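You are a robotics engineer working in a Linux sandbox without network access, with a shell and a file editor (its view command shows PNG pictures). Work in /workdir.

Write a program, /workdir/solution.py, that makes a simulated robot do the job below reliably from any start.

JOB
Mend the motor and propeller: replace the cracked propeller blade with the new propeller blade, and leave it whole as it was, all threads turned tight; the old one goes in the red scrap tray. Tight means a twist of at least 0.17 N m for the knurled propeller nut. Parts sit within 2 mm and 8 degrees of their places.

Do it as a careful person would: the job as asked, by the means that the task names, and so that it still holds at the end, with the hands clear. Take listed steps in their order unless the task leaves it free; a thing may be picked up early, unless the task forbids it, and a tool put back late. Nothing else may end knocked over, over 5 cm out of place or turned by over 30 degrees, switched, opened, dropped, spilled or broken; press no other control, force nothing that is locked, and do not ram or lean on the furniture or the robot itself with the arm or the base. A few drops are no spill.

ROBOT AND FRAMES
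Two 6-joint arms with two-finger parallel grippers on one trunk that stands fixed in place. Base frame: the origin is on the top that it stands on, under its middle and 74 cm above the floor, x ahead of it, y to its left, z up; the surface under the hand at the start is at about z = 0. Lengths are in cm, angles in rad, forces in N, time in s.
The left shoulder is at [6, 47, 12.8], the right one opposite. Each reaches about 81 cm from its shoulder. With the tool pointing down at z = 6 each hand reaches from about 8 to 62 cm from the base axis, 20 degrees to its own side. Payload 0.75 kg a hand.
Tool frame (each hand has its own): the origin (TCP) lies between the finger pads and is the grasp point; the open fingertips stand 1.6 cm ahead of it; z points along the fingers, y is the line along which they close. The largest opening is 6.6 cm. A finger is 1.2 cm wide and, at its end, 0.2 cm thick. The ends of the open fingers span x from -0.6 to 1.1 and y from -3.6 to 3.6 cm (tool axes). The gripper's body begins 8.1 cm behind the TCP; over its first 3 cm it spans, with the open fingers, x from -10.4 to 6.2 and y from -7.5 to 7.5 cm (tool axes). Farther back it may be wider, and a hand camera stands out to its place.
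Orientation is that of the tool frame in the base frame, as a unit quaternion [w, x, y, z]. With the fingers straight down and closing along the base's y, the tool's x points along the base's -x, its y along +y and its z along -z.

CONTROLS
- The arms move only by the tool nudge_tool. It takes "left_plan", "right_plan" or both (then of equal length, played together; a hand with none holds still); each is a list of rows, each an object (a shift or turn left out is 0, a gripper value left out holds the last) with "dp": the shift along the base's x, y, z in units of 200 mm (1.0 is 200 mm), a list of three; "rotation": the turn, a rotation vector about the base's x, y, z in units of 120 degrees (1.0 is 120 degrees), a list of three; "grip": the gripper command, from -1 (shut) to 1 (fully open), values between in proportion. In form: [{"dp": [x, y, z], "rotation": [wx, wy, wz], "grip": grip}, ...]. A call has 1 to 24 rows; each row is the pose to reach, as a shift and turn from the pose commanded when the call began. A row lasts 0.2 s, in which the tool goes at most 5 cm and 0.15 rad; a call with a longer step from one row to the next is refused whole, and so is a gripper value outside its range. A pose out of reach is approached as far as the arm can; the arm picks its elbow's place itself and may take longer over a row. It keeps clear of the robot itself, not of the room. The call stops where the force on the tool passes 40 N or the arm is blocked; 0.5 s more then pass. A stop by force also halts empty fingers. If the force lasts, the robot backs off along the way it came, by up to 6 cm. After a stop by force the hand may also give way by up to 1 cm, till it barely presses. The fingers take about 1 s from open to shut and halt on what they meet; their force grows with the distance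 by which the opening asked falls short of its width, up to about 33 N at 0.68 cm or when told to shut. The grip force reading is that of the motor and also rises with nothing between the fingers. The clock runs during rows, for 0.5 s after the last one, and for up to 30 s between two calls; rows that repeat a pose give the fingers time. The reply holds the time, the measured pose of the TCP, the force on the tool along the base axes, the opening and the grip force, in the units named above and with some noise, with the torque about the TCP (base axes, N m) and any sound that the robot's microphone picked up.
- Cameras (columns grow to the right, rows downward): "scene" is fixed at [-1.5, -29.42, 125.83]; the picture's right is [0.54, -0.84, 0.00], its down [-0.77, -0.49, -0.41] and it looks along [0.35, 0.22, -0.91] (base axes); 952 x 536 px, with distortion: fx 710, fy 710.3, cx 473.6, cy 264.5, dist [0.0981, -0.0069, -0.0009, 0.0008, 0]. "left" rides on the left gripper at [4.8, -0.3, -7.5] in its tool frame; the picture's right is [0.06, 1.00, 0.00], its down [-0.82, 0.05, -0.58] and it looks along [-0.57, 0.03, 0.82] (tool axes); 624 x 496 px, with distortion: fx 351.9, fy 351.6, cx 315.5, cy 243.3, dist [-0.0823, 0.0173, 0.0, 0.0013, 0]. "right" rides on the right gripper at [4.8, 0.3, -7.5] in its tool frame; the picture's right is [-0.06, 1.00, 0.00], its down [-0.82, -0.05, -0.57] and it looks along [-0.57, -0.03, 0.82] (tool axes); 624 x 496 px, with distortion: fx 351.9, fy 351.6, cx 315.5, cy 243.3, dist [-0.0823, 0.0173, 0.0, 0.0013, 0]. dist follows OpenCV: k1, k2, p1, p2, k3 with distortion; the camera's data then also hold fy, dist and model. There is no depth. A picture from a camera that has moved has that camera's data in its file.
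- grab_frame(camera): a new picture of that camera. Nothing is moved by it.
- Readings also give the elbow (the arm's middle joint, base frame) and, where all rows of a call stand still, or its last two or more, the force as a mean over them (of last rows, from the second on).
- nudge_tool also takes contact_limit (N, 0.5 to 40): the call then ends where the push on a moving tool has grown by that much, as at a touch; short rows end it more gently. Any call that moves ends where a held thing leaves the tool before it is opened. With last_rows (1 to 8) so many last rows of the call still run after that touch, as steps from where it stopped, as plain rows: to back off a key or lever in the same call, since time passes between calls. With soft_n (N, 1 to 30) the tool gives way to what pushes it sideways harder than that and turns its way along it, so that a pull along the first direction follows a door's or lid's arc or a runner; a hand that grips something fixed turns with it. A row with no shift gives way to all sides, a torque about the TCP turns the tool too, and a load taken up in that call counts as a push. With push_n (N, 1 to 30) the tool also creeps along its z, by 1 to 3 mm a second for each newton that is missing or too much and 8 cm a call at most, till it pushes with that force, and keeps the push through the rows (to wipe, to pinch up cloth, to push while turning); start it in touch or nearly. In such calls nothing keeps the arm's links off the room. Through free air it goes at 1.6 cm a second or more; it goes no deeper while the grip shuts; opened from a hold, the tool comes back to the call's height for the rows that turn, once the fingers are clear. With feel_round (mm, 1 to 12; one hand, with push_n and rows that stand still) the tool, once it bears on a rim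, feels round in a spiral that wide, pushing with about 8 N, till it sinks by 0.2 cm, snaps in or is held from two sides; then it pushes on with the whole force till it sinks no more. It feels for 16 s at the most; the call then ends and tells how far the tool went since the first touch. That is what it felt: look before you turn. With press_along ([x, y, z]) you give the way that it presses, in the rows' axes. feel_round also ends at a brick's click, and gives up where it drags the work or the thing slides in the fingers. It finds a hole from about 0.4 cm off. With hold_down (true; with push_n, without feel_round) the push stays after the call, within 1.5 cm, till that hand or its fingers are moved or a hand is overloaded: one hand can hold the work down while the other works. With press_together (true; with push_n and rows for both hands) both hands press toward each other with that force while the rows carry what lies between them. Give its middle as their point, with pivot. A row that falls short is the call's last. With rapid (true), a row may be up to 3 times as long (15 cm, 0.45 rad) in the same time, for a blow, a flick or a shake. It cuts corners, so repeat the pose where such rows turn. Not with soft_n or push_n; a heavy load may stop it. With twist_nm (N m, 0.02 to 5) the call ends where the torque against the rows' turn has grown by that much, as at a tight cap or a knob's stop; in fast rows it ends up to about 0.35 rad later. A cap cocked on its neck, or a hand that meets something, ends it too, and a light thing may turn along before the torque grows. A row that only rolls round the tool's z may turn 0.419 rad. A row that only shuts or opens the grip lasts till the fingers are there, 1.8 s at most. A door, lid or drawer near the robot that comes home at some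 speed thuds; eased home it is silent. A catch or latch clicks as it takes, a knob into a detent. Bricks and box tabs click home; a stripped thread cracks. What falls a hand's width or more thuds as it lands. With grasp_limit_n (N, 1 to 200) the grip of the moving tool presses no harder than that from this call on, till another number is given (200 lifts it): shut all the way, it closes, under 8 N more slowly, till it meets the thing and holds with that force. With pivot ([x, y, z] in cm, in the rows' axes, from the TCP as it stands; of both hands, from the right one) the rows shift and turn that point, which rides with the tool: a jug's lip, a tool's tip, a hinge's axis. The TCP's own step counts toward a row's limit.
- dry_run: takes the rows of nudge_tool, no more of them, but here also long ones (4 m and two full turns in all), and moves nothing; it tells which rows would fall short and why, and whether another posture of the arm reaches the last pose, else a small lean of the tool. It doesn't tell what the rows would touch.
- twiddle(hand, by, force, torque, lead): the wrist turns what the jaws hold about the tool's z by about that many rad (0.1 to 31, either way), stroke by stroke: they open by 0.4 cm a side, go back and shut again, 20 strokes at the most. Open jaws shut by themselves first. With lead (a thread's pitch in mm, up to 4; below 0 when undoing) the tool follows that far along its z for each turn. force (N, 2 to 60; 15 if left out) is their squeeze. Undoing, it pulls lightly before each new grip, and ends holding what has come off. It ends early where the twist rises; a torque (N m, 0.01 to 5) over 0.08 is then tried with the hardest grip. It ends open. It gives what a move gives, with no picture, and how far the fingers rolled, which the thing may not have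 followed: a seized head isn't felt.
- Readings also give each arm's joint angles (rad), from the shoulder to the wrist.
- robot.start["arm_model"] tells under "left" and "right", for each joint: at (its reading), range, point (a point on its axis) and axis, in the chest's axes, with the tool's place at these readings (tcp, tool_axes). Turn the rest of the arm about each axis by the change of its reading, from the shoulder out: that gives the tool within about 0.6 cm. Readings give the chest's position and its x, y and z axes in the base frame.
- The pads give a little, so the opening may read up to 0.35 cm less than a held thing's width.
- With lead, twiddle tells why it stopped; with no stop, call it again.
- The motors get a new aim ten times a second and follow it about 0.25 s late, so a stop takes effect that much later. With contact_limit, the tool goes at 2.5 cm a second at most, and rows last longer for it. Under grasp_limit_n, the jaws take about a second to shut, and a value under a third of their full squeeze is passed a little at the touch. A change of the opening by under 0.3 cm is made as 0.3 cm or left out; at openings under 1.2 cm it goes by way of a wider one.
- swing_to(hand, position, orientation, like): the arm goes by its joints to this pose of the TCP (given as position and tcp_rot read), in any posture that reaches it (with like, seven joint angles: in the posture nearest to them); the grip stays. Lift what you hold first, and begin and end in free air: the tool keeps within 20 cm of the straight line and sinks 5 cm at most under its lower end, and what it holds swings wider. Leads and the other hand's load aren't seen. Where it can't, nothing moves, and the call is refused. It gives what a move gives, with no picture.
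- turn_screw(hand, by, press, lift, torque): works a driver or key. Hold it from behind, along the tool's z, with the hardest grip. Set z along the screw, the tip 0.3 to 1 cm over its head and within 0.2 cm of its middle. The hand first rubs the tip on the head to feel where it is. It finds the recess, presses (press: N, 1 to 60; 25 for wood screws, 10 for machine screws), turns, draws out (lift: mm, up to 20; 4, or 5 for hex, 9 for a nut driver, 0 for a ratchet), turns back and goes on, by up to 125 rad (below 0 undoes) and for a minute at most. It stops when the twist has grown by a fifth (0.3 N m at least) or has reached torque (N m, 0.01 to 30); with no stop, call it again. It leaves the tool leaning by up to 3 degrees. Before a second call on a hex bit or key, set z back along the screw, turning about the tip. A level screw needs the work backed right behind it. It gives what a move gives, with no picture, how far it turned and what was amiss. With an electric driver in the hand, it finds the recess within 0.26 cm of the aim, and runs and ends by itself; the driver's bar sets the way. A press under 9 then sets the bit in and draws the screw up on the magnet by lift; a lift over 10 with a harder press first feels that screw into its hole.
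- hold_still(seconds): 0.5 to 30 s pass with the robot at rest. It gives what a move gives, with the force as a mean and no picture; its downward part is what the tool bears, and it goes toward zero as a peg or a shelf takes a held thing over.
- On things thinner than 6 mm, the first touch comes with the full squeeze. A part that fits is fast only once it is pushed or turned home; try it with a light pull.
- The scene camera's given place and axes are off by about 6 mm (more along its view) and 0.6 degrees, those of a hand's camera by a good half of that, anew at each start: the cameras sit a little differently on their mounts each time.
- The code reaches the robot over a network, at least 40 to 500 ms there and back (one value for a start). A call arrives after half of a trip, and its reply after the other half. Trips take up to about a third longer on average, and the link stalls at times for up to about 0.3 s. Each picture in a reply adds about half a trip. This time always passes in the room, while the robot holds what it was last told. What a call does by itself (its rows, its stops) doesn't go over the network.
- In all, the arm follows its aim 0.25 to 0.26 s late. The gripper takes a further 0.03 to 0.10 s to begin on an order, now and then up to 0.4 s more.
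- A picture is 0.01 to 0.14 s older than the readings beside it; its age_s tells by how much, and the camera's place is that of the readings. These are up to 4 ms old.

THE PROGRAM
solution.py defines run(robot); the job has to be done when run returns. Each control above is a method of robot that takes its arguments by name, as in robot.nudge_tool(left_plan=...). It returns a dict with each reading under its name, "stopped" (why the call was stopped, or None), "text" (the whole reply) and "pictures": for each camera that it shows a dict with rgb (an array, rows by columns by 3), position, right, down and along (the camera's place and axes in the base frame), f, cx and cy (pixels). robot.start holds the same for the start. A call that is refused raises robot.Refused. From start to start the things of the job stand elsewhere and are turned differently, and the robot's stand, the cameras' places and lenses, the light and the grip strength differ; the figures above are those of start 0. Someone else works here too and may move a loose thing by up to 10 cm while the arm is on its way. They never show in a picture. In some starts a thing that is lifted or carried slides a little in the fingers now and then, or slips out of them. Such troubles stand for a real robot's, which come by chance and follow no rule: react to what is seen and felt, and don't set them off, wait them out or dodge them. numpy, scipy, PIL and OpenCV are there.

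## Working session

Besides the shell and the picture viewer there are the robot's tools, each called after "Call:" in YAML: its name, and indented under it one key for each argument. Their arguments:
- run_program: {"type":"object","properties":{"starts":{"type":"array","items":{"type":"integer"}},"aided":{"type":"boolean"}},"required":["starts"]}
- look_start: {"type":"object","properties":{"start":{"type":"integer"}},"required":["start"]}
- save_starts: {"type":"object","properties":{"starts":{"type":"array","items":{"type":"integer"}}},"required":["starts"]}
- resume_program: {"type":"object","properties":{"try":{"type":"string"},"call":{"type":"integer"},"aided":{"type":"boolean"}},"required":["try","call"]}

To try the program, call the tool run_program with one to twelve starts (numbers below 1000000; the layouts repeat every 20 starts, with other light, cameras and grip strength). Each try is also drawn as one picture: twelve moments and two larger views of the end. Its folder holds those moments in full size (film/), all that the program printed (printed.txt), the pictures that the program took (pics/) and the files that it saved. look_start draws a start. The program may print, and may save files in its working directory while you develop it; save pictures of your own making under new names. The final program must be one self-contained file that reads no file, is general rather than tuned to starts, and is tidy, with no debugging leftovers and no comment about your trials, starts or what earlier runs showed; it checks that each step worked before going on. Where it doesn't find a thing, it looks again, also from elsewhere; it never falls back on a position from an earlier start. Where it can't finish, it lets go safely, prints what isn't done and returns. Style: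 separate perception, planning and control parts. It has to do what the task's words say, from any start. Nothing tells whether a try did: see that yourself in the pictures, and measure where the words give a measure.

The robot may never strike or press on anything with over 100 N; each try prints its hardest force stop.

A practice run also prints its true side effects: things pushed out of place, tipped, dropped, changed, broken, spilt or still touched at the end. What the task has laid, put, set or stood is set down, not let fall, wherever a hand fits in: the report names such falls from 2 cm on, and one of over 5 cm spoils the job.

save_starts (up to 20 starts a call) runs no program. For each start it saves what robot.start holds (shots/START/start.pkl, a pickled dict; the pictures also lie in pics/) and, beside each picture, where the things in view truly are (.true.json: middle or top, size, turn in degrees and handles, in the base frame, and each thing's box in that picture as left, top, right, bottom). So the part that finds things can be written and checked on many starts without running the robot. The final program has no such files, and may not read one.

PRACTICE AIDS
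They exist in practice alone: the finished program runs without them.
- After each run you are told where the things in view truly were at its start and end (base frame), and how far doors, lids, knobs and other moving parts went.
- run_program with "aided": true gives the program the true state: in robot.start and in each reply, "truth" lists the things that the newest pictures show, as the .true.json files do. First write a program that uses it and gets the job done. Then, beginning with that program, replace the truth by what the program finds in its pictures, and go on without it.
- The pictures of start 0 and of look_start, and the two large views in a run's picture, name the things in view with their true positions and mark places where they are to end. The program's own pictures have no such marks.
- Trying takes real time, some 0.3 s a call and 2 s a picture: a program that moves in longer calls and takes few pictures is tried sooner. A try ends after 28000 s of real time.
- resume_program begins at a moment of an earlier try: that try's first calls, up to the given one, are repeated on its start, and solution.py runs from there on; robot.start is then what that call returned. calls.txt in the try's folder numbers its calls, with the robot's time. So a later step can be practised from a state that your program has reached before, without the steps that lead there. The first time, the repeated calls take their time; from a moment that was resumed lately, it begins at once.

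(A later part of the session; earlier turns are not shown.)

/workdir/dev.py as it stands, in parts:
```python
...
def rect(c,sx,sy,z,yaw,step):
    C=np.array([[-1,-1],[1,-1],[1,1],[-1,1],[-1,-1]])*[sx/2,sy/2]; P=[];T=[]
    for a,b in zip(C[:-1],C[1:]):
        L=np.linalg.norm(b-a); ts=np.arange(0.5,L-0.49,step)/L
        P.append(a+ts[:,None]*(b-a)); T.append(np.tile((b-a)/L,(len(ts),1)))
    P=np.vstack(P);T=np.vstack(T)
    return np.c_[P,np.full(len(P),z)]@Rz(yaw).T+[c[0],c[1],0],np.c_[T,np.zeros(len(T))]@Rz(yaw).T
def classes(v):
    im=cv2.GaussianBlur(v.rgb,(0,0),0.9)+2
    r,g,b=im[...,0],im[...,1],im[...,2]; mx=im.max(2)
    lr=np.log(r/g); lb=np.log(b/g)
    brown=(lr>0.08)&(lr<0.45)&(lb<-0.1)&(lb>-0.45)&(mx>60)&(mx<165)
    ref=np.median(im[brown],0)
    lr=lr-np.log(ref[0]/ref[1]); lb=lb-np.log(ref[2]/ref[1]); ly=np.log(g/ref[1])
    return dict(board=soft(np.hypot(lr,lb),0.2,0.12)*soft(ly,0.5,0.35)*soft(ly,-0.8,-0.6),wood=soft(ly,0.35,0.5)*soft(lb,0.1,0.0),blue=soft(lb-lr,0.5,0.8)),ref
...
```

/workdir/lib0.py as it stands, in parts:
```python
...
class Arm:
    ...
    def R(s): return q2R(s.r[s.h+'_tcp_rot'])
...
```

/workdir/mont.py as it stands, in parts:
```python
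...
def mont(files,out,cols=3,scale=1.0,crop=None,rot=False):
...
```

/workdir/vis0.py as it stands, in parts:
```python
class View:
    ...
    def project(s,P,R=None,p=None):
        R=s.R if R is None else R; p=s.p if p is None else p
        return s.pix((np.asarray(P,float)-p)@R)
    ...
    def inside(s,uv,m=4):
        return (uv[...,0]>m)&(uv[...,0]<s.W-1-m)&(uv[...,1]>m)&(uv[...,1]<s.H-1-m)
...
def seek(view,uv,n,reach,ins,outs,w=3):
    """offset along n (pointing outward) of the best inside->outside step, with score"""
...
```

View /workdir/tmp/m0.png

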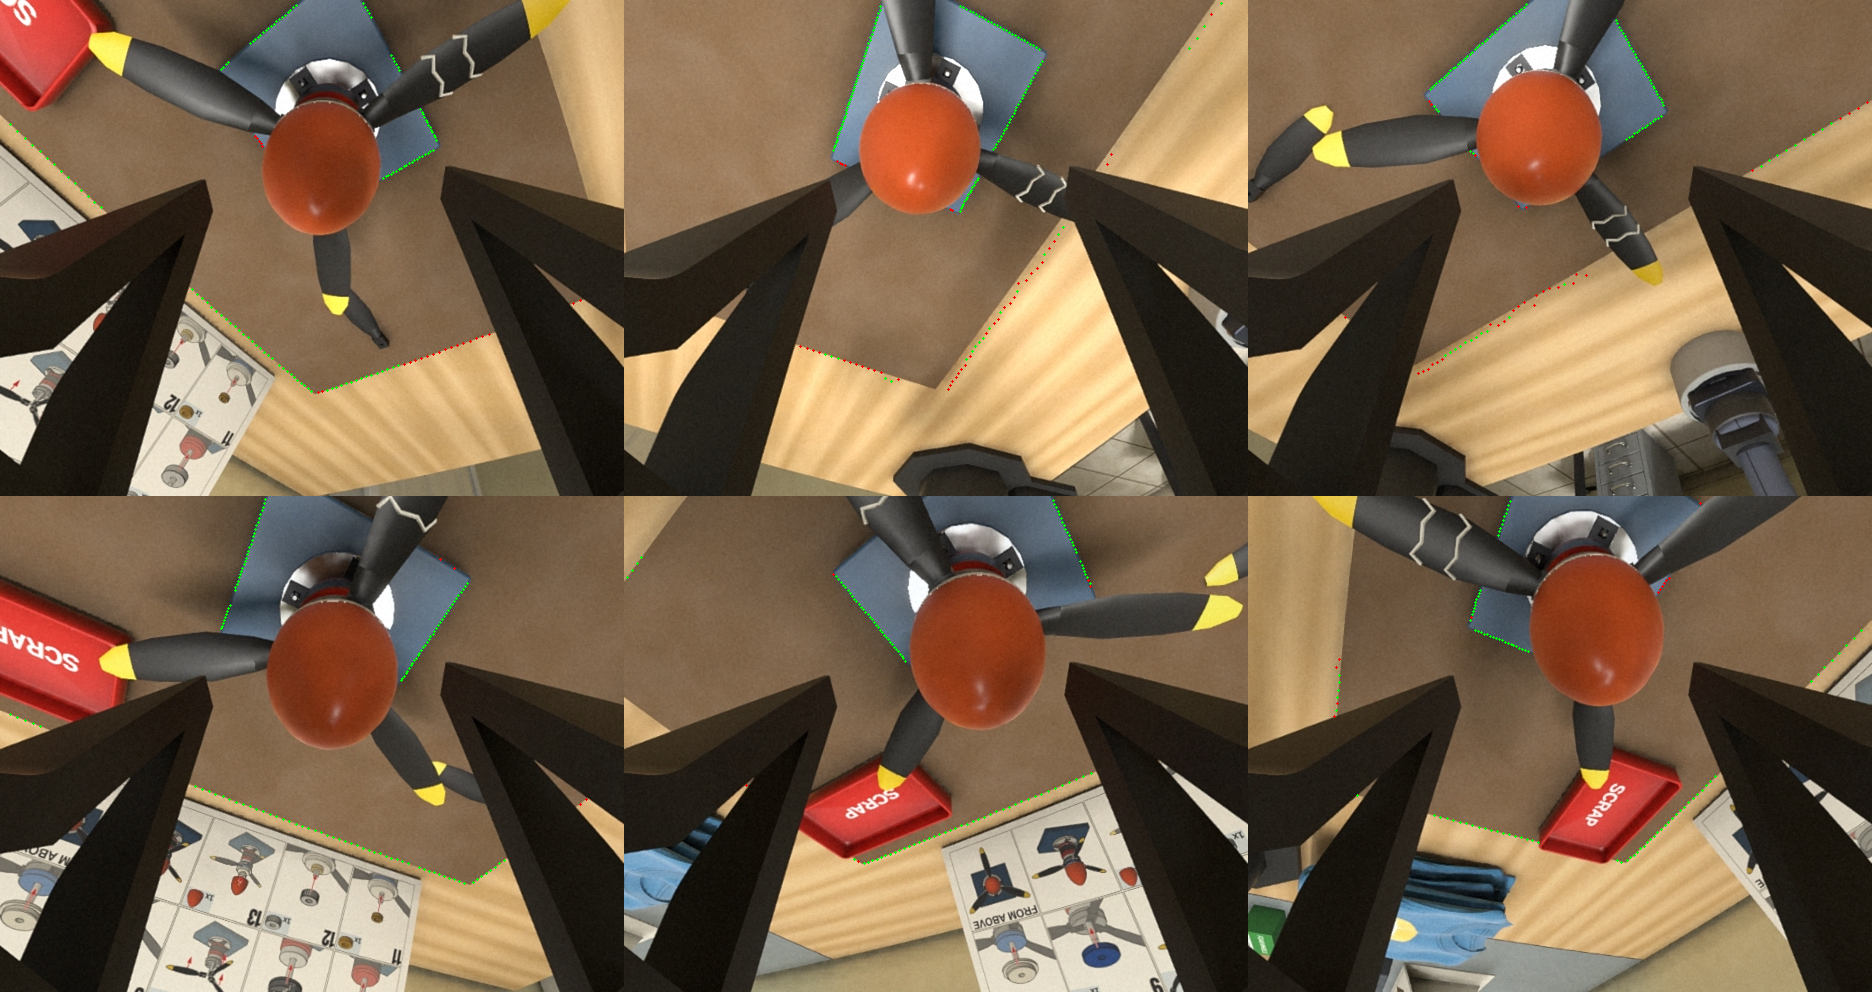

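```bash
cd /workdir; cat > an4.py <<'EOF'
exec(open('dev.py').read())
from mont import mont
import scipy.sparse as sp
c=(33,-1.5)
views=[]
for s in (0,2):
    st,d=pickle.load(open(f'runs/004_start{s}/id.pkl','rb'))
    for i in (1,88,94,126,127,128,130,132,133,134,135): views.append(View(d[i][3]['pic']))
for n in ('top0','top1','side0','blade0'): views.append(View(pickle.load(open(f'runs/002_start0/{n}.pkl','rb'))['pictures']['left']))
Pb,Tb=rect((37,-1.5),34,56,1.2,0,0.7); Ps,Ts=rect(c,10,12,0,0,0.2)
Nb=np.cross(Tb,[0,0,1]); side=np.argmax(Nb@np.array([[1,0,0],[-1,0,0],[0,1,0],[0,-1,0]]).T,1); Ns=np.cross(Ts,[0,0,1])
def model(g): return np.vstack([Pb+Nb*g[side][:,None],Ps+[0,0,g[4]]+Ns*g[5]])
T=np.vstack([Tb,Ts]); isb=np.arange(len(T))<len(Tb)
g=np.array([0,0,0,0,3.2,0]); X=np.zeros((len(views),6))
def pose(v,x):
    piv=v.p+v.R[:,2]*9; dR=Rot.from_rotvec(x[3:]).as_matrix(); return dR@v.R,piv+dR@(v.p-piv)+x[:3]
CL=[classes(v)[0] for v in views]
for reach in (60,45,30,20,12,6,3,3):
    P=model(g); meas=[]
    for v,x,cl in zip(views,X,CL):
        Rc,pc=pose(v,x); uv=v.project(P,Rc,pc); t=v.project(P+T*1e-3,Rc,pc)-uv; t/=np.linalg.norm(t,axis=1,keepdims=True)+1e-12; n=np.c_[-t[:,1],t[:,0]]
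        m=(((P-pc)@Rc)[:,2]>3)&v.inside(uv,4-reach/2)&(isb|(((pc-P)*np.vstack([Nb,Ns])).sum(1)<(-0.3 if reach<10 else 3)))
        tg=uv.copy(); ok=np.zeros(len(P),bool)
        for mm,i,o_ in ((m&isb,cl['board'],cl['wood']),(m&~isb,cl['blue'],cl['board'])):
            if mm.any():
                o,sc=seek(v,uv[mm],n[mm],reach,i,o_); tg[mm]+=n[mm]*o[:,None]; ok[mm]=sc>0.25
        meas.append((tg[ok],n[ok],ok))
    def res(z):
        P=model(z[:6]);Z=z[6:].reshape(-1,6)
        return np.concatenate([np.r_[((v.project(P[ok],*pose(v,x))-tg)*n).sum(1),x/np.r_[[1.]*3,[0.08]*3]*reach/6] for v,x,(tg,n,ok) in zip(views,Z,meas)]+[[z[5]*30,(z[2]+z[3])*30]])
    S=[]
    for i,(tg,n,ok) in enumerate(meas):
        row=np.zeros(6+X.size);row[:6]=1;row[6+6*i:12+6*i]=1;S+=[row]*(ok.sum()+6)
    S+=[np.r_[np.ones(6),np.zeros(X.size)]]*2
    sol=least_squares(res,np.r_[g,X.ravel()],jac_sparsity=sp.csr_matrix(np.array(S)),loss='soft_l1',f_scale=reach/8,x_scale='jac',max_nfev=80,tr_options={'atol':1e-10,'btol':1e-10})
    g=sol.x[:6];X=sol.x[6:].reshape(-1,6); print(reach,g,np.median(np.abs(sol.fun)))
dbg=[]
for v,x,(tg,n,ok) in zip(views,X,meas):
    print(x[:3]*10,np.degrees(x[3:]),ok.sum())
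    r=((v.project(model(g)[ok],*pose(v,x))-tg)*n).sum(1)
    im=v.rgb[...,::-1].astype(np.uint8).copy()
    for u,e in zip(tg,r): cv2.circle(im,tuple(np.round(u).astype(int)),1,(0,255,0) if abs(e)<0.7 else (0,0,255),-1)
    dbg.append(im)
mont([dbg[i] for i in (0,4,10,22,24,25)],'tmp/m.png')
EOF
python3 an4.py
```

```text
60 [-0.41  0.64 -0.    0.16  2.4  -0.02] 0.8649140113828446
45 [-0.51  0.61 -0.07  0.27  2.74 -0.12] 0.7985821173871455
30 [-0.42  0.52 -0.2   0.3   2.96 -0.16] 0.6120749535928915
20 [-0.28  0.44 -0.28  0.33  3.14 -0.18] 0.4497876160550366
12 [-0.02  0.39 -0.28  0.32  3.27 -0.16] 0.35709644126532414
6 [ 0.15  0.39 -0.27  0.3   3.06 -0.09] 0.2730403669075493
3 [ 0.08  0.42 -0.22  0.24  3.05 -0.1 ] 0.21038573148683543
3 [ 0.05  0.43 -0.18  0.2   3.06 -0.1 ] 0.19613551662246975
[ 1.48  6.09 -4.87] [-2.04 -4.17 -1.83] 167
[ 1.33  6.19 -4.91] [-2.21 -4.09 -1.84] 189
[ 3.16  6.37 -4.79] [-1.96 -3.83 -2.02] 153
[ 1.05  8.01 -5.4 ] [-1.94 -4.46 -2.14] 144
[-1.62  9.24 -4.96] [-1.9  -5.3  -2.12] 195
[ 3.08 13.85 -5.27] [-3.02 -3.33 -1.77] 140
[ 0.98  7.54 -5.77] [-1.86 -4.65 -2.27] 153
[ 6.32  4.57 -4.24] [-1.75 -3.19 -1.37] 132
[ 2.19  4.46 -4.  ] [-1.9  -3.39 -1.66] 142
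[ 0.6   4.48 -4.16] [-1.7  -3.44 -1.65] 116
[-2.85  5.31 -4.22] [-1.49 -3.73 -1.58] 122
[-8.07  5.55  5.66] [ 1.56 -0.56  1.16] 154
[-1.66  2.11 12.9 ] [1.65 1.34 1.27] 152
[-6.17  5.7   6.44] [ 1.68 -0.27  1.19] 145
[-8.72  4.01  5.28] [ 1.53 -0.6   0.95] 125
[-9.91  2.18  6.2 ] [ 1.34 -1.13  0.98] 172
[-6.19  5.88  7.01] [-0.36 -0.37  1.24] 122
[-8.56  4.07  5.78] [ 1.54 -0.54  1.04] 116
[-16.15   9.94   7.14] [ 0.66 -1.75  1.23] 119
[-3.88  8.08  6.96] [ 1.55 -0.43  1.18] 128
[0.19 7.97 6.49] [ 1.3  -0.21  1.12] 131
[-1.11  7.13  6.33] [ 1.17 -0.61  1.3 ] 148
[ 6.91  2.98 -1.3 ] [ 3.1  -2.27 -0.33] 129
[ 6.36 -0.14 -0.98] [ 3.08 -2.23 -0.52] 150
[ 2.8   9.91 -8.99] [ 1.17  0.4  -1.78] 143
[ 1.92 -0.01 -0.2 ] [ 3.52 -1.36 -2.19] 59
```

View /workdir/tmp/m.png

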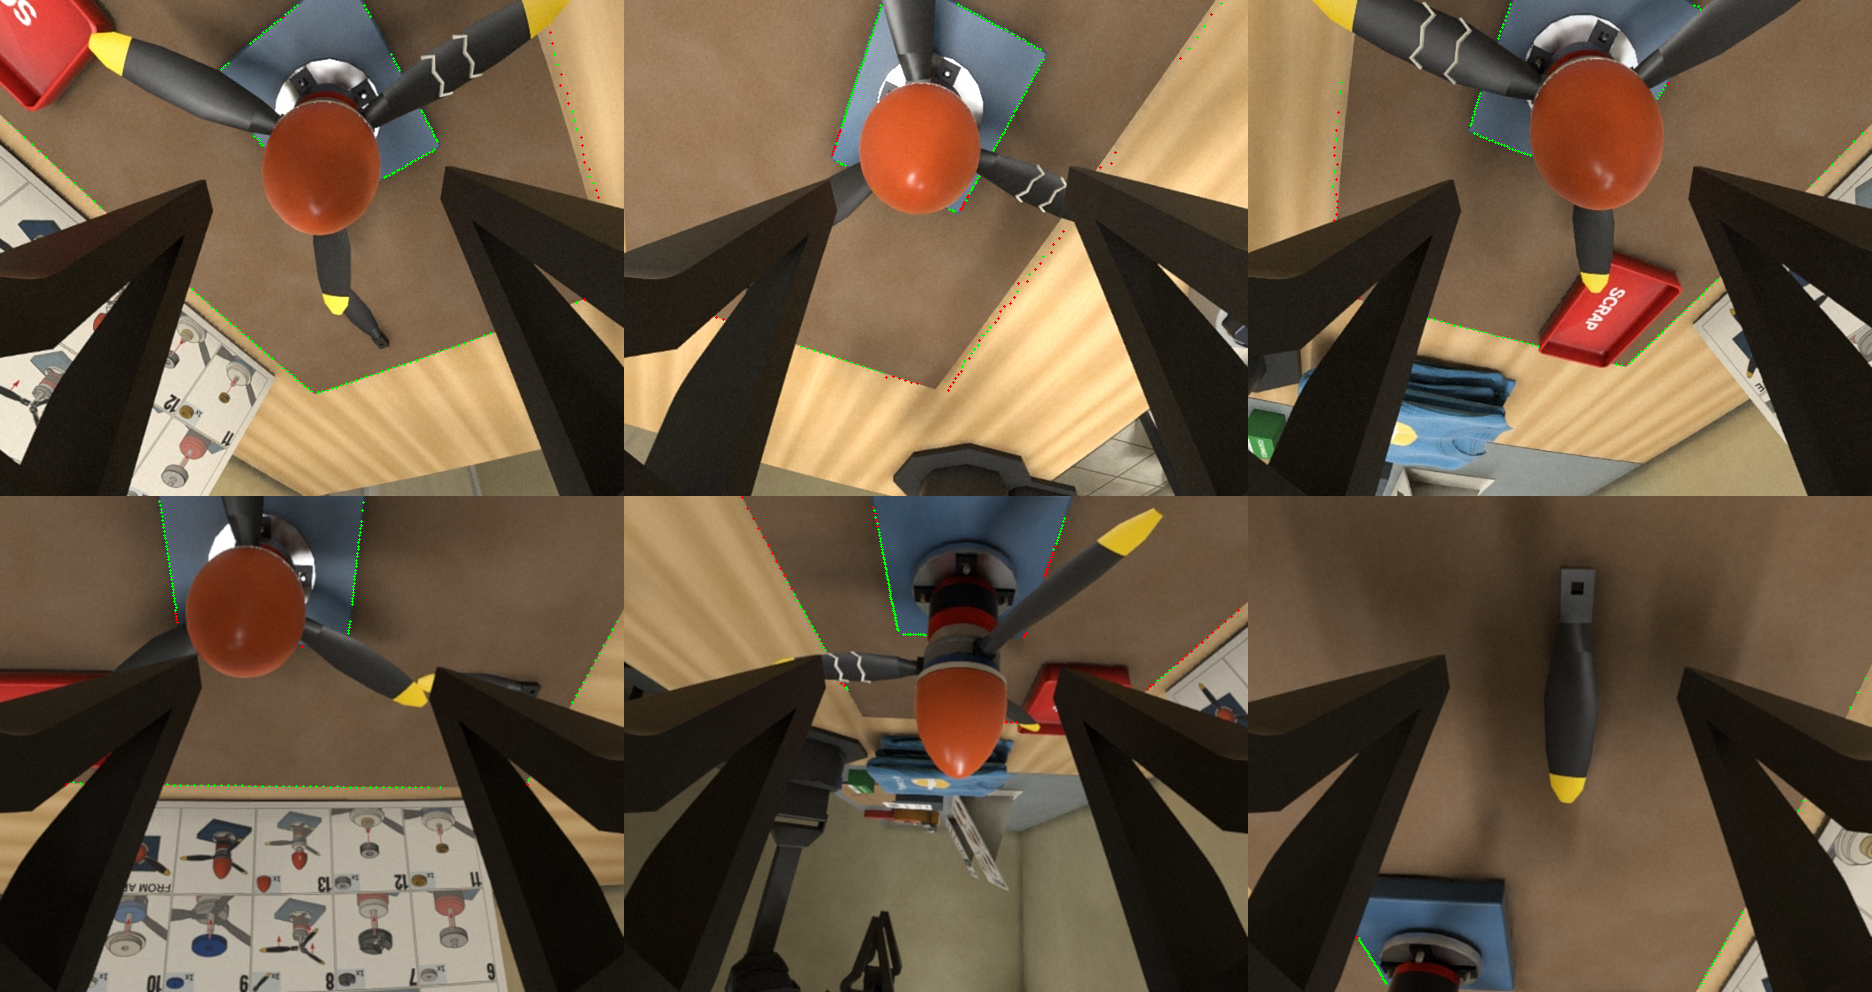

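```bash
cd /workdir && ls && ls runs && cat lib0.py && cat kin0.py
```

```text
an1.py
an2.py
an3.py
an4.py
body.py
dev.py
fing.py
kin0.py
lib0.py
mont.py
pics
runs
shots
solution.py
start0
tmp
vis0.py
002_start0
003_start0
003_start1
004_start0
004_start2
005_start0
006_start0
006_start2
006_start5
import numpy as np, pickle, cv2, time
from scipy.spatial.transform import Rotation as Rot

def q2R(q): return Rot.from_quat([q[1],q[2],q[3],q[0]]).as_matrix()
def R2q(R):
    q=Rot.from_matrix(R).as_quat(); return [float(q[3]),float(q[0]),float(q[1]),float(q[2])]
DOWN=np.diag([-1.,1.,-1.])
def Rz(a): return Rot.from_rotvec([0,0,a]).as_matrix()
def Ry(a): return Rot.from_rotvec([0,a,0]).as_matrix()
def Rx(a): return Rot.from_rotvec([a,0,0]).as_matrix()
D=np.radians
LOG=[]
class Arm:
    def __init__(s,robot,hand):
        s.robot=robot; s.h=hand; s.r=robot.start
        s.cp=np.array(s.r[hand+'_position'],float); s.cR=q2R(s.r[hand+'_tcp_rot'])
    @property
    def p(s): return np.array(s.r[s.h+'_position'],float)
    @property
    def R(s): return q2R(s.r[s.h+'_tcp_rot'])
    def rows(s,p,R,step=4.0,astep=0.13,grip=None,hold=0):
        dp=np.asarray(p,float)-s.cp; rv=Rot.from_matrix(R@s.cR.T).as_rotvec()
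        n=max(1,int(np.ceil(max(np.linalg.norm(dp)/step,np.linalg.norm(rv)/astep))))
        out=[]
        for k in list(range(1,n+1))+[n]*hold:
            row={'dp':list(dp*k/n/20),'rotation':list(rv*k/n/D(120))}
            if grip is not None: row['grip']=grip
            out.append(row)
        return out
    def go(s,p,R=None,step=4.0,astep=0.13,grip=None,hold=0,**kw):
        R=s.cR if R is None else R
        rows=s.rows(p,R,step,astep,grip,hold)
        if len(rows)>24:
            rv=Rot.from_matrix(R@s.cR.T).as_rotvec()
            s.go((s.cp+p)/2,Rot.from_rotvec(rv/2).as_matrix()@s.cR,step,astep,grip,0,**kw)
            return s.go(p,R,step,astep,grip,hold,**kw)
        s.r=s.robot.nudge_tool(**{s.h+'_plan':rows},**kw)
        s.cp=np.array(p,float); s.cR=R
        s.show()
        return s.r
    def show(s,tag=''):
        r=s.r;h=s.h
        print(tag,h,'t',r['t'],'cmd',s.cp.round(2),'p',s.p,'rerr',np.degrees(Rot.from_matrix(s.R@s.cR.T).as_rotvec()).round(2),'F',r[h+'_ft_force'],'M',r[h+'_moment'],'w',r[h+'_gripper_width'],r[h+'_grasp_force'],'stop',r['stopped'],list(r.get('pictures',{}) or []))
def snap(robot,cam,name):
    r=robot.grab_frame(camera=cam)
    LOG.append((name,cam,r))
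    pickle.dump(r,open(f'{name}.pkl','wb'))
    cv2.imwrite(f'{name}.png',r['pictures'][cam]['rgb'][...,::-1])
    return r
class Kin:
    def __init__(s,start,hand):
        m=start['arm_model'][hand]; idx=[0,1,3,4,5,6]; s.idx=idx
        c=np.array(start['chest position'],float)
        s.q0=np.array(m['at'])[idx]; s.pt=np.array(m['point'])[idx]+c
        ax=np.array(m['axis'])[idx]; s.ax=ax/np.linalg.norm(ax,axis=1,keepdims=True)
        s.p0=np.array(m['tcp'])+c
        s.R0=Rot.from_matrix(np.array(m['tool_axes']).T).as_matrix()
        s.range=np.array(m['range'])[idx]
    def fk(s,q,jac=False):
        R=np.eye(3);t=np.zeros(3);A=[];P=[]
        Rs=Rot.from_rotvec(s.ax*(q-s.q0)[:,None]).as_matrix()
        for a,pt,Rj in zip(s.ax,s.pt,Rs):
            A.append(R@a);P.append(R@pt+t)
            t=t+R@(pt-Rj@pt);R=R@Rj
        p=R@s.p0+t;R=R@s.R0
        if not jac: return p,R
        A=np.array(A);P=np.array(P)
        return p,R,np.vstack([np.cross(A,p-P).T,A.T])
    def ik(s,p,R,q):
        q=np.array(q,float)
        for _ in range(40):
            pp,RR,J=s.fk(q,True)
            e=np.r_[p-pp,Rot.from_matrix(R@RR.T).as_rotvec()*20]
            J=J*np.array([1,1,1,20,20,20])[:,None]
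            dq=np.linalg.solve(J.T@J+1e-3*np.eye(6),J.T@e)
            q+=dq*min(1,0.3/(np.abs(dq).max()+1e-12))
            if np.abs(dq).max()<1e-7: break
        return q
```

```bash
cd /workdir && cat vis0.py && cat dev.py && cat mont.py && cat body.py
```

```text
class View:
    def __init__(s,pic):
        s.rgb=pic['rgb'].astype(np.float32)
        s.f=np.array([pic['f'],pic.get('fy',pic['f'])]); s.c=np.array([pic['cx'],pic['cy']])
        s.dist=np.array(pic.get('dist',np.zeros(5)),float)
        s.R=Rot.from_matrix(np.array([pic['right'],pic['down'],pic['along']]).T).as_matrix(); s.p=np.array(pic['position'],float)
        s.H,s.W=s.rgb.shape[:2]
    def pix(s,X):
        z=np.maximum(X[...,2],1e-3); x=X[...,0]/z; y=X[...,1]/z
        r2=np.minimum(x*x+y*y,2.0); k1,k2,p1,p2,k3=s.dist
        g=1+r2*(k1+r2*(k2+r2*k3))
        return np.stack([x*g+2*p1*x*y+p2*(r2+2*x*x),y*g+p1*(r2+2*y*y)+2*p2*x*y],-1)*s.f+s.c
    def project(s,P,R=None,p=None):
        R=s.R if R is None else R; p=s.p if p is None else p
        return s.pix((np.asarray(P,float)-p)@R)
    def rays(s,uv):
        K=np.array([[s.f[0],0,s.c[0]],[0,s.f[1],s.c[1]],[0,0,1]])
        xy=cv2.undistortPointsIter(np.asarray(uv,float).reshape(-1,1,2),K,s.dist,None,None,(cv2.TERM_CRITERIA_COUNT,20,0)).reshape(-1,2)
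        return np.c_[xy,np.ones(len(xy))]@s.R.T
    def on_plane(s,uv,z):
        d=s.rays(uv); return s.p+d*((z-s.p[2])/d[:,2])[:,None]
    def inside(s,uv,m=4):
        return (uv[...,0]>m)&(uv[...,0]<s.W-1-m)&(uv[...,1]>m)&(uv[...,1]<s.H-1-m)
def sample(img,uv):
    return cv2.remap(img,uv[...,0].astype(np.float32),uv[...,1].astype(np.float32),cv2.INTER_LINEAR,borderMode=cv2.BORDER_REPLICATE)
def seek(view,uv,n,reach,ins,outs,w=3):
    """offset along n (pointing outward) of the best inside->outside step, with score"""
    m=int(np.ceil(reach))+w+1
    s=np.arange(-m,m+1.)
    pts=uv[:,None]+n[:,None]*s[None,:,None]
    ok=view.inside(pts,0)
    a=sample(ins,pts)*ok; b=sample(outs,pts)*ok
    ca=np.cumsum(np.pad(a,((0,0),(1,0))),1); cb=np.cumsum(np.pad(b,((0,0),(1,0))),1)
    k=np.arange(w+1,len(s)-w)
    sc=(ca[:,k]-ca[:,k-w])/w*(cb[:,k+w]-cb[:,k])/w
    off=s[k]-0.5
    best=np.argmax(sc*(1-0.3*(off/(reach+1))**2),1)
    o=off[best]; score=sc[np.arange(len(uv)),best]
    t=np.arange(-3.5,3.51,0.5)
    for _ in range(2):
        c=sample(view.rgb,uv[:,None]+n[:,None]*(o[:,None]+t)[...,None])
        ci=c[:,:3].mean(1); co=c[:,-3:].mean(1); d=ci-co
        f=np.einsum('nsc,nc->ns',c[:,3:-3]-co[:,None],d)/((d*d).sum(1)[:,None]+1e-3)
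        o=o+np.clip((f.mean(1)-0.5)*4.5,-1.5,1.5)
    return o,score
def soft(x,a,b): return np.clip((x-a)/(b-a),0,1).astype(np.float32)
exec(open('lib0.py').read());exec(open('kin0.py').read());exec(open('vis0.py').read())
from scipy.optimize import least_squares
np.set_printoptions(suppress=True,linewidth=220,precision=2)
def mount(h):
    sg=1 if h=='left' else -1
    al=np.array([-0.574,0.035*sg,0.818]); ri=np.array([0.060*sg,0.998,0.0]); al/=np.linalg.norm(al); ri-=al*(ri@al); ri/=np.linalg.norm(ri)
    return np.array([ri,np.cross(al,ri),al]).T,np.array([4.8,-0.3*sg,-7.5])
FM=np.array([[-1.574,0.403,-2.5],[-0.101,-0.017,1.472],[0.875,0.032,1.602],[1.551,1.775,-2.0]])
def finger_pts(w):
    P=[];T=[]
    for sg in (1,-1):
        m=FM*[1,sg,1]+[0,sg*w/2,0]
        for i,ts in enumerate([np.linspace(0.1,0.92,14),np.linspace(0.2,0.8,7),np.linspace(0.1,0.7,12)]):
            P.append(m[i]+ts[:,None]*(m[i+1]-m[i])); T.append(np.tile((m[i+1]-m[i])*sg,(len(ts),1)))
    return np.vstack(P),np.vstack(T)
def calib(v,h,w=6.6):
    R0,p0=mount(h); e=np.zeros(6); P,T=finger_pts(w)
    pose=lambda e:(Rot.from_rotvec(e[3:]).as_matrix()@R0,p0+e[:3])
    lum=cv2.GaussianBlur(v.rgb.max(2),(0,0),0.8); dark=soft(lum,75,50); sig=np.r_[[0.3]*3,[D(0.25)]*3]
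    for reach in (35,20,8,4,3):
        uv=v.project(P,*pose(e)); t=v.project(P+T*1e-3,*pose(e))-uv; t/=np.linalg.norm(t,axis=1,keepdims=True); n=np.c_[t[:,1],-t[:,0]]
        o,sc=seek(v,uv,n,reach,dark,1-dark,w=4); tg=uv+n*o[:,None]; ok=sc>0.5
        e=least_squares(lambda e:np.r_[((v.project(P,*pose(e))-tg)*n).sum(1)[ok],e/sig*0.7],e,loss='cauchy',f_scale=reach/8).x
    return pose(e)
def rect(c,sx,sy,z,yaw,step):
    C=np.array([[-1,-1],[1,-1],[1,1],[-1,1],[-1,-1]])*[sx/2,sy/2]; P=[];T=[]
    for a,b in zip(C[:-1],C[1:]):
        L=np.linalg.norm(b-a); ts=np.arange(0.5,L-0.49,step)/L
        P.append(a+ts[:,None]*(b-a)); T.append(np.tile((b-a)/L,(len(ts),1)))
    P=np.vstack(P);T=np.vstack(T)
    return np.c_[P,np.full(len(P),z)]@Rz(yaw).T+[c[0],c[1],0],np.c_[T,np.zeros(len(T))]@Rz(yaw).T
def classes(v):
    im=cv2.GaussianBlur(v.rgb,(0,0),0.9)+2
    r,g,b=im[...,0],im[...,1],im[...,2]; mx=im.max(2)
    lr=np.log(r/g); lb=np.log(b/g)
    brown=(lr>0.08)&(lr<0.45)&(lb<-0.1)&(lb>-0.45)&(mx>60)&(mx<165)
    ref=np.median(im[brown],0)
    lr=lr-np.log(ref[0]/ref[1]); lb=lb-np.log(ref[2]/ref[1]); ly=np.log(g/ref[1])
    return dict(board=soft(np.hypot(lr,lb),0.2,0.12)*soft(ly,0.5,0.35)*soft(ly,-0.8,-0.6),wood=soft(ly,0.35,0.5)*soft(lb,0.1,0.0),blue=soft(lb-lr,0.5,0.8)),ref
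def true_pose(v,c,R=None,p=None,reaches=(45,25,12,6,3,3),dbg=None,hs=3.2):
    R=v.R if R is None else R; p=v.p if p is None else p
    cl,ref=classes(v)
    Pb,Tb=rect((c[0]+4,c[1]),34,56,1.2,0,0.7); Ps,Ts=rect(c,10,12,hs,0,0.2)
    x=np.zeros(6); piv=p+R[:,2]*9
    def pose(x):
        dR=Rot.from_rotvec(x[3:]).as_matrix(); return dR@R,piv+dR@(p-piv)+x[:3]
    for reach in reaches:
        Rc,pc=pose(x); A=[]
        out=np.cross(Ts,[0,0,1]); far=((pc-Ps)*out).sum(1)<-0.3
        Pl=Ps*[1,1,0]+[0,0,1.2]
        for P,T,i,o_,wt in ((Pb,Tb,cl['board'],cl['wood'],1),(Ps[far],Ts[far],cl['blue'],cl['board'],1),(Pl[~far],Ts[~far],cl['blue'],cl['board'],0.2 if reach>5 else 0.01)):
            X=(P-pc)@Rc; m=X[:,2]>3; P=P[m];T=T[m]
            if not len(P): continue
            uv=v.project(P,Rc,pc); t=v.project(P+T*1e-3,Rc,pc)-uv; t/=np.linalg.norm(t,axis=1,keepdims=True); n=np.c_[-t[:,1],t[:,0]]
            m=v.inside(uv,-reach/2+4)
            if not m.any(): continue
            o,sc=seek(v,uv[m],n[m],reach,i,o_); ok=sc>0.25
            A.append((P[m][ok],(uv[m]+n[m]*o[:,None])[ok],n[m][ok],np.full(ok.sum(),wt)))
        P,tg,n,wt=[np.concatenate(a) for a in zip(*A)]
        f=lambda x:((v.project(P,*pose(x))-tg)*n).sum(1)
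        sol=least_squares(lambda x:np.r_[f(x)*wt,x/np.r_[[1.]*3,[0.08]*3]*reach/6],x,loss='cauchy',f_scale=reach/6); x=sol.x
    r=f(x)
    if dbg is not None:
        im=v.rgb[...,::-1].astype(np.uint8).copy()
        for u,e in zip(tg,r): cv2.circle(im,tuple(np.round(u).astype(int)),1,(0,255,0) if abs(e)<0.7 else (0,0,255),-1)
        dbg.append(im)
    J=sol.jac; sd=np.sqrt(np.diag(np.linalg.inv(J.T@J)))*0.5
    return *pose(x),np.median(np.abs(r[wt>0.5])),(wt>0.5).sum(),sd
def tool_true(Rc,pc,mnt):
    Rt=Rc@mnt[0].T; return pc-Rt@mnt[1],Rt
def tool_read(v,h): return tool_true(v.R,v.p,mount(h))
import sys,cv2,numpy as np
def mont(files,out,cols=3,scale=1.0,crop=None,rot=False):
    ims=[]
    for f in files:
        im=cv2.imread(f) if isinstance(f,str) else f
        if crop: im=im[crop[1]:crop[3],crop[0]:crop[2]]
        if rot: im=im[::-1,::-1]
        im=cv2.resize(np.ascontiguousarray(im),None,fx=scale,fy=scale,interpolation=cv2.INTER_CUBIC if scale>1 else cv2.INTER_AREA)
        if isinstance(f,str): cv2.putText(im,f.split('/')[-1][:-4],(4,14),cv2.FONT_HERSHEY_SIMPLEX,0.5,(0,255,0),1)
        ims.append(im)
    h=max(i.shape[0] for i in ims);w=max(i.shape[1] for i in ims)
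    rows=(len(ims)+cols-1)//cols
    W=np.zeros((rows*h,cols*w,3),np.uint8)
    for k,i in enumerate(ims): W[(k//cols)*h:(k//cols)*h+i.shape[0],(k%cols)*w:(k%cols)*w+i.shape[1]]=i
    cv2.imwrite(out,W)
if __name__=='__main__':
    import argparse
    a=argparse.ArgumentParser();a.add_argument('f',nargs='+');a.add_argument('-o',default='tmp/m.png');a.add_argument('-c',type=int,default=3);a.add_argument('-s',type=float,default=1.);a.add_argument('--crop');a.add_argument('-r',action='store_true')
    a=a.parse_args()
    mont(a.f,a.o,a.c,a.s,[int(x) for x in a.crop.split(',')] if a.crop else None,a.r)
def run(robot):
    L=Arm(robot,'left'); R=Arm(robot,'right')
    L.go([30,34,24],Rz(D(30))@DOWN); R.go([38,-26,24],DOWN)
    data=[]
    for g in (1,0.5,0,-0.5,-1,1):
        rows=[{'grip':g}]*4
        r=robot.nudge_tool(left_plan=rows,right_plan=rows)
        for h in ('left','right'):
            data.append((h,g,r[h+'_gripper_width'],r[h+'_position'],r[h+'_tcp_rot'],robot.grab_frame(camera=h)['pictures'][h]))
    pickle.dump(data,open('fing.pkl','wb'))
```

View /workdir/start0/pics/000_scene.png

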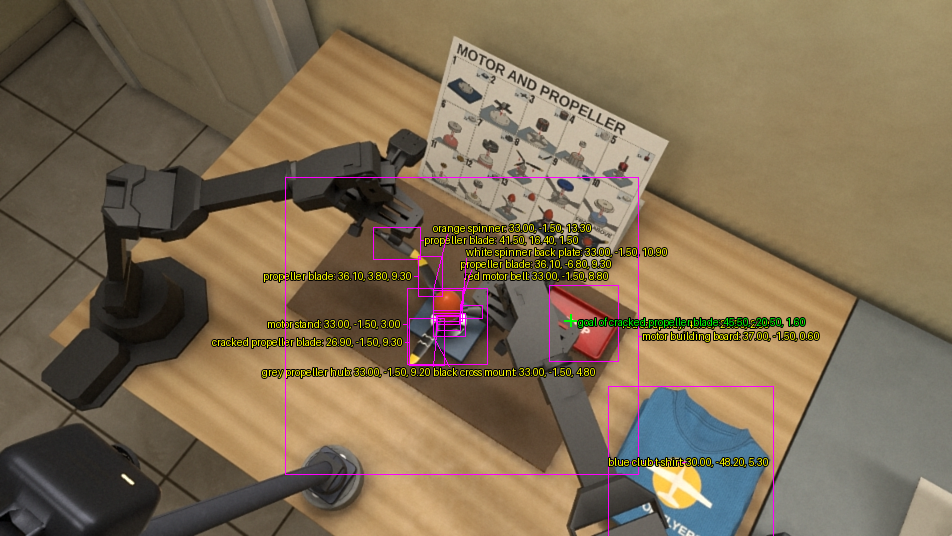

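```bash
cd /workdir && cat an4.py | head -60; ls runs/002_start0 runs/004_start0; python3 mont.py runs/002_start0/{top0,top1,side0,side1,blade0,blade1}.png -c 3 -o tmp/m.png
```

```text
exec(open('dev.py').read())
from mont import mont
import scipy.sparse as sp
c=(33,-1.5)
views=[]
for s in (0,2):
    st,d=pickle.load(open(f'runs/004_start{s}/id.pkl','rb'))
    for i in (1,88,94,126,127,128,130,132,133,134,135): views.append(View(d[i][3]['pic']))
for n in ('top0','top1','side0','blade0'): views.append(View(pickle.load(open(f'runs/002_start0/{n}.pkl','rb'))['pictures']['left']))
Pb,Tb=rect((37,-1.5),34,56,1.2,0,0.7); Ps,Ts=rect(c,10,12,0,0,0.2)
Nb=np.cross(Tb,[0,0,1]); side=np.argmax(Nb@np.array([[1,0,0],[-1,0,0],[0,1,0],[0,-1,0]]).T,1); Ns=np.cross(Ts,[0,0,1])
def model(g): return np.vstack([Pb+Nb*g[side][:,None],Ps+[0,0,g[4]]+Ns*g[5]])
T=np.vstack([Tb,Ts]); isb=np.arange(len(T))<len(Tb)
g=np.array([0,0,0,0,3.2,0]); X=np.zeros((len(views),6))
def pose(v,x):
    piv=v.p+v.R[:,2]*9; dR=Rot.from_rotvec(x[3:]).as_matrix(); return dR@v.R,piv+dR@(v.p-piv)+x[:3]
CL=[classes(v)[0] for v in views]
for reach in (60,45,30,20,12,6,3,3):
    P=model(g); meas=[]
    for v,x,cl in zip(views,X,CL):
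        Rc,pc=pose(v,x); uv=v.project(P,Rc,pc); t=v.project(P+T*1e-3,Rc,pc)-uv; t/=np.linalg.norm(t,axis=1,keepdims=True)+1e-12; n=np.c_[-t[:,1],t[:,0]]
        m=(((P-pc)@Rc)[:,2]>3)&v.inside(uv,4-reach/2)&(isb|(((pc-P)*np.vstack([Nb,Ns])).sum(1)<(-0.3 if reach<10 else 3)))
        tg=uv.copy(); ok=np.zeros(len(P),bool)
        for mm,i,o_ in ((m&isb,cl['board'],cl['wood']),(m&~isb,cl['blue'],cl['board'])):
            if mm.any():
                o,sc=seek(v,uv[mm],n[mm],reach,i,o_); tg[mm]+=n[mm]*o[:,None]; ok[mm]=sc>0.25
        meas.append((tg[ok],n[ok],ok))
    def res(z):
        P=model(z[:6]);Z=z[6:].reshape(-1,6)
        return np.concatenate([np.r_[((v.project(P[ok],*pose(v,x))-tg)*n).sum(1),x/np.r_[[1.]*3,[0.08]*3]*reach/6] for v,x,(tg,n,ok) in zip(views,Z,meas)]+[[z[5]*30,(z[2]+z[3])*30]])
    S=[]
    for i,(tg,n,ok) in enumerate(meas):
        row=np.zeros(6+X.size);row[:6]=1;row[6+6*i:12+6*i]=1;S+=[row]*(ok.sum()+6)
    S+=[np.r_[np.ones(6),np.zeros(X.size)]]*2
    sol=least_squares(res,np.r_[g,X.ravel()],jac_sparsity=sp.csr_matrix(np.array(S)),loss='soft_l1',f_scale=reach/8,x_scale='jac',max_nfev=80,tr_options={'atol':1e-10,'btol':1e-10})
    g=sol.x[:6];X=sol.x[6:].reshape(-1,6); print(reach,g,np.median(np.abs(sol.fun)))
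dbg=[]
for v,x,(tg,n,ok) in zip(views,X,meas):
    print(x[:3]*10,np.degrees(x[3:]),ok.sum())
    r=((v.project(model(g)[ok],*pose(v,x))-tg)*n).sum(1)
    im=v.rgb[...,::-1].astype(np.uint8).copy()
    for u,e in zip(tg,r): cv2.circle(im,tuple(np.round(u).astype(int)),1,(0,255,0) if abs(e)<0.7 else (0,0,255),-1)
    dbg.append(im)
mont([dbg[i] for i in (0,4,10,22,24,25)],'tmp/m.png')
runs/002_start0:
blade0.pkl
blade0.png
blade1.pkl
blade1.png
calls.txt
film
film.png
leaf0.pkl
leaf0.png
leaf1.pkl
leaf1.png
leaf2.pkl
leaf2.png
leaf3.pkl
leaf3.png
pics
printed.txt
side0.pkl
side0.png
side1.pkl
side1.png
solution.py
top0.pkl
top0.png
top1.pkl
top1.png

runs/004_start0:
calls.txt
film
film.png
id.pkl
pics
printed.txt
solution.py
```

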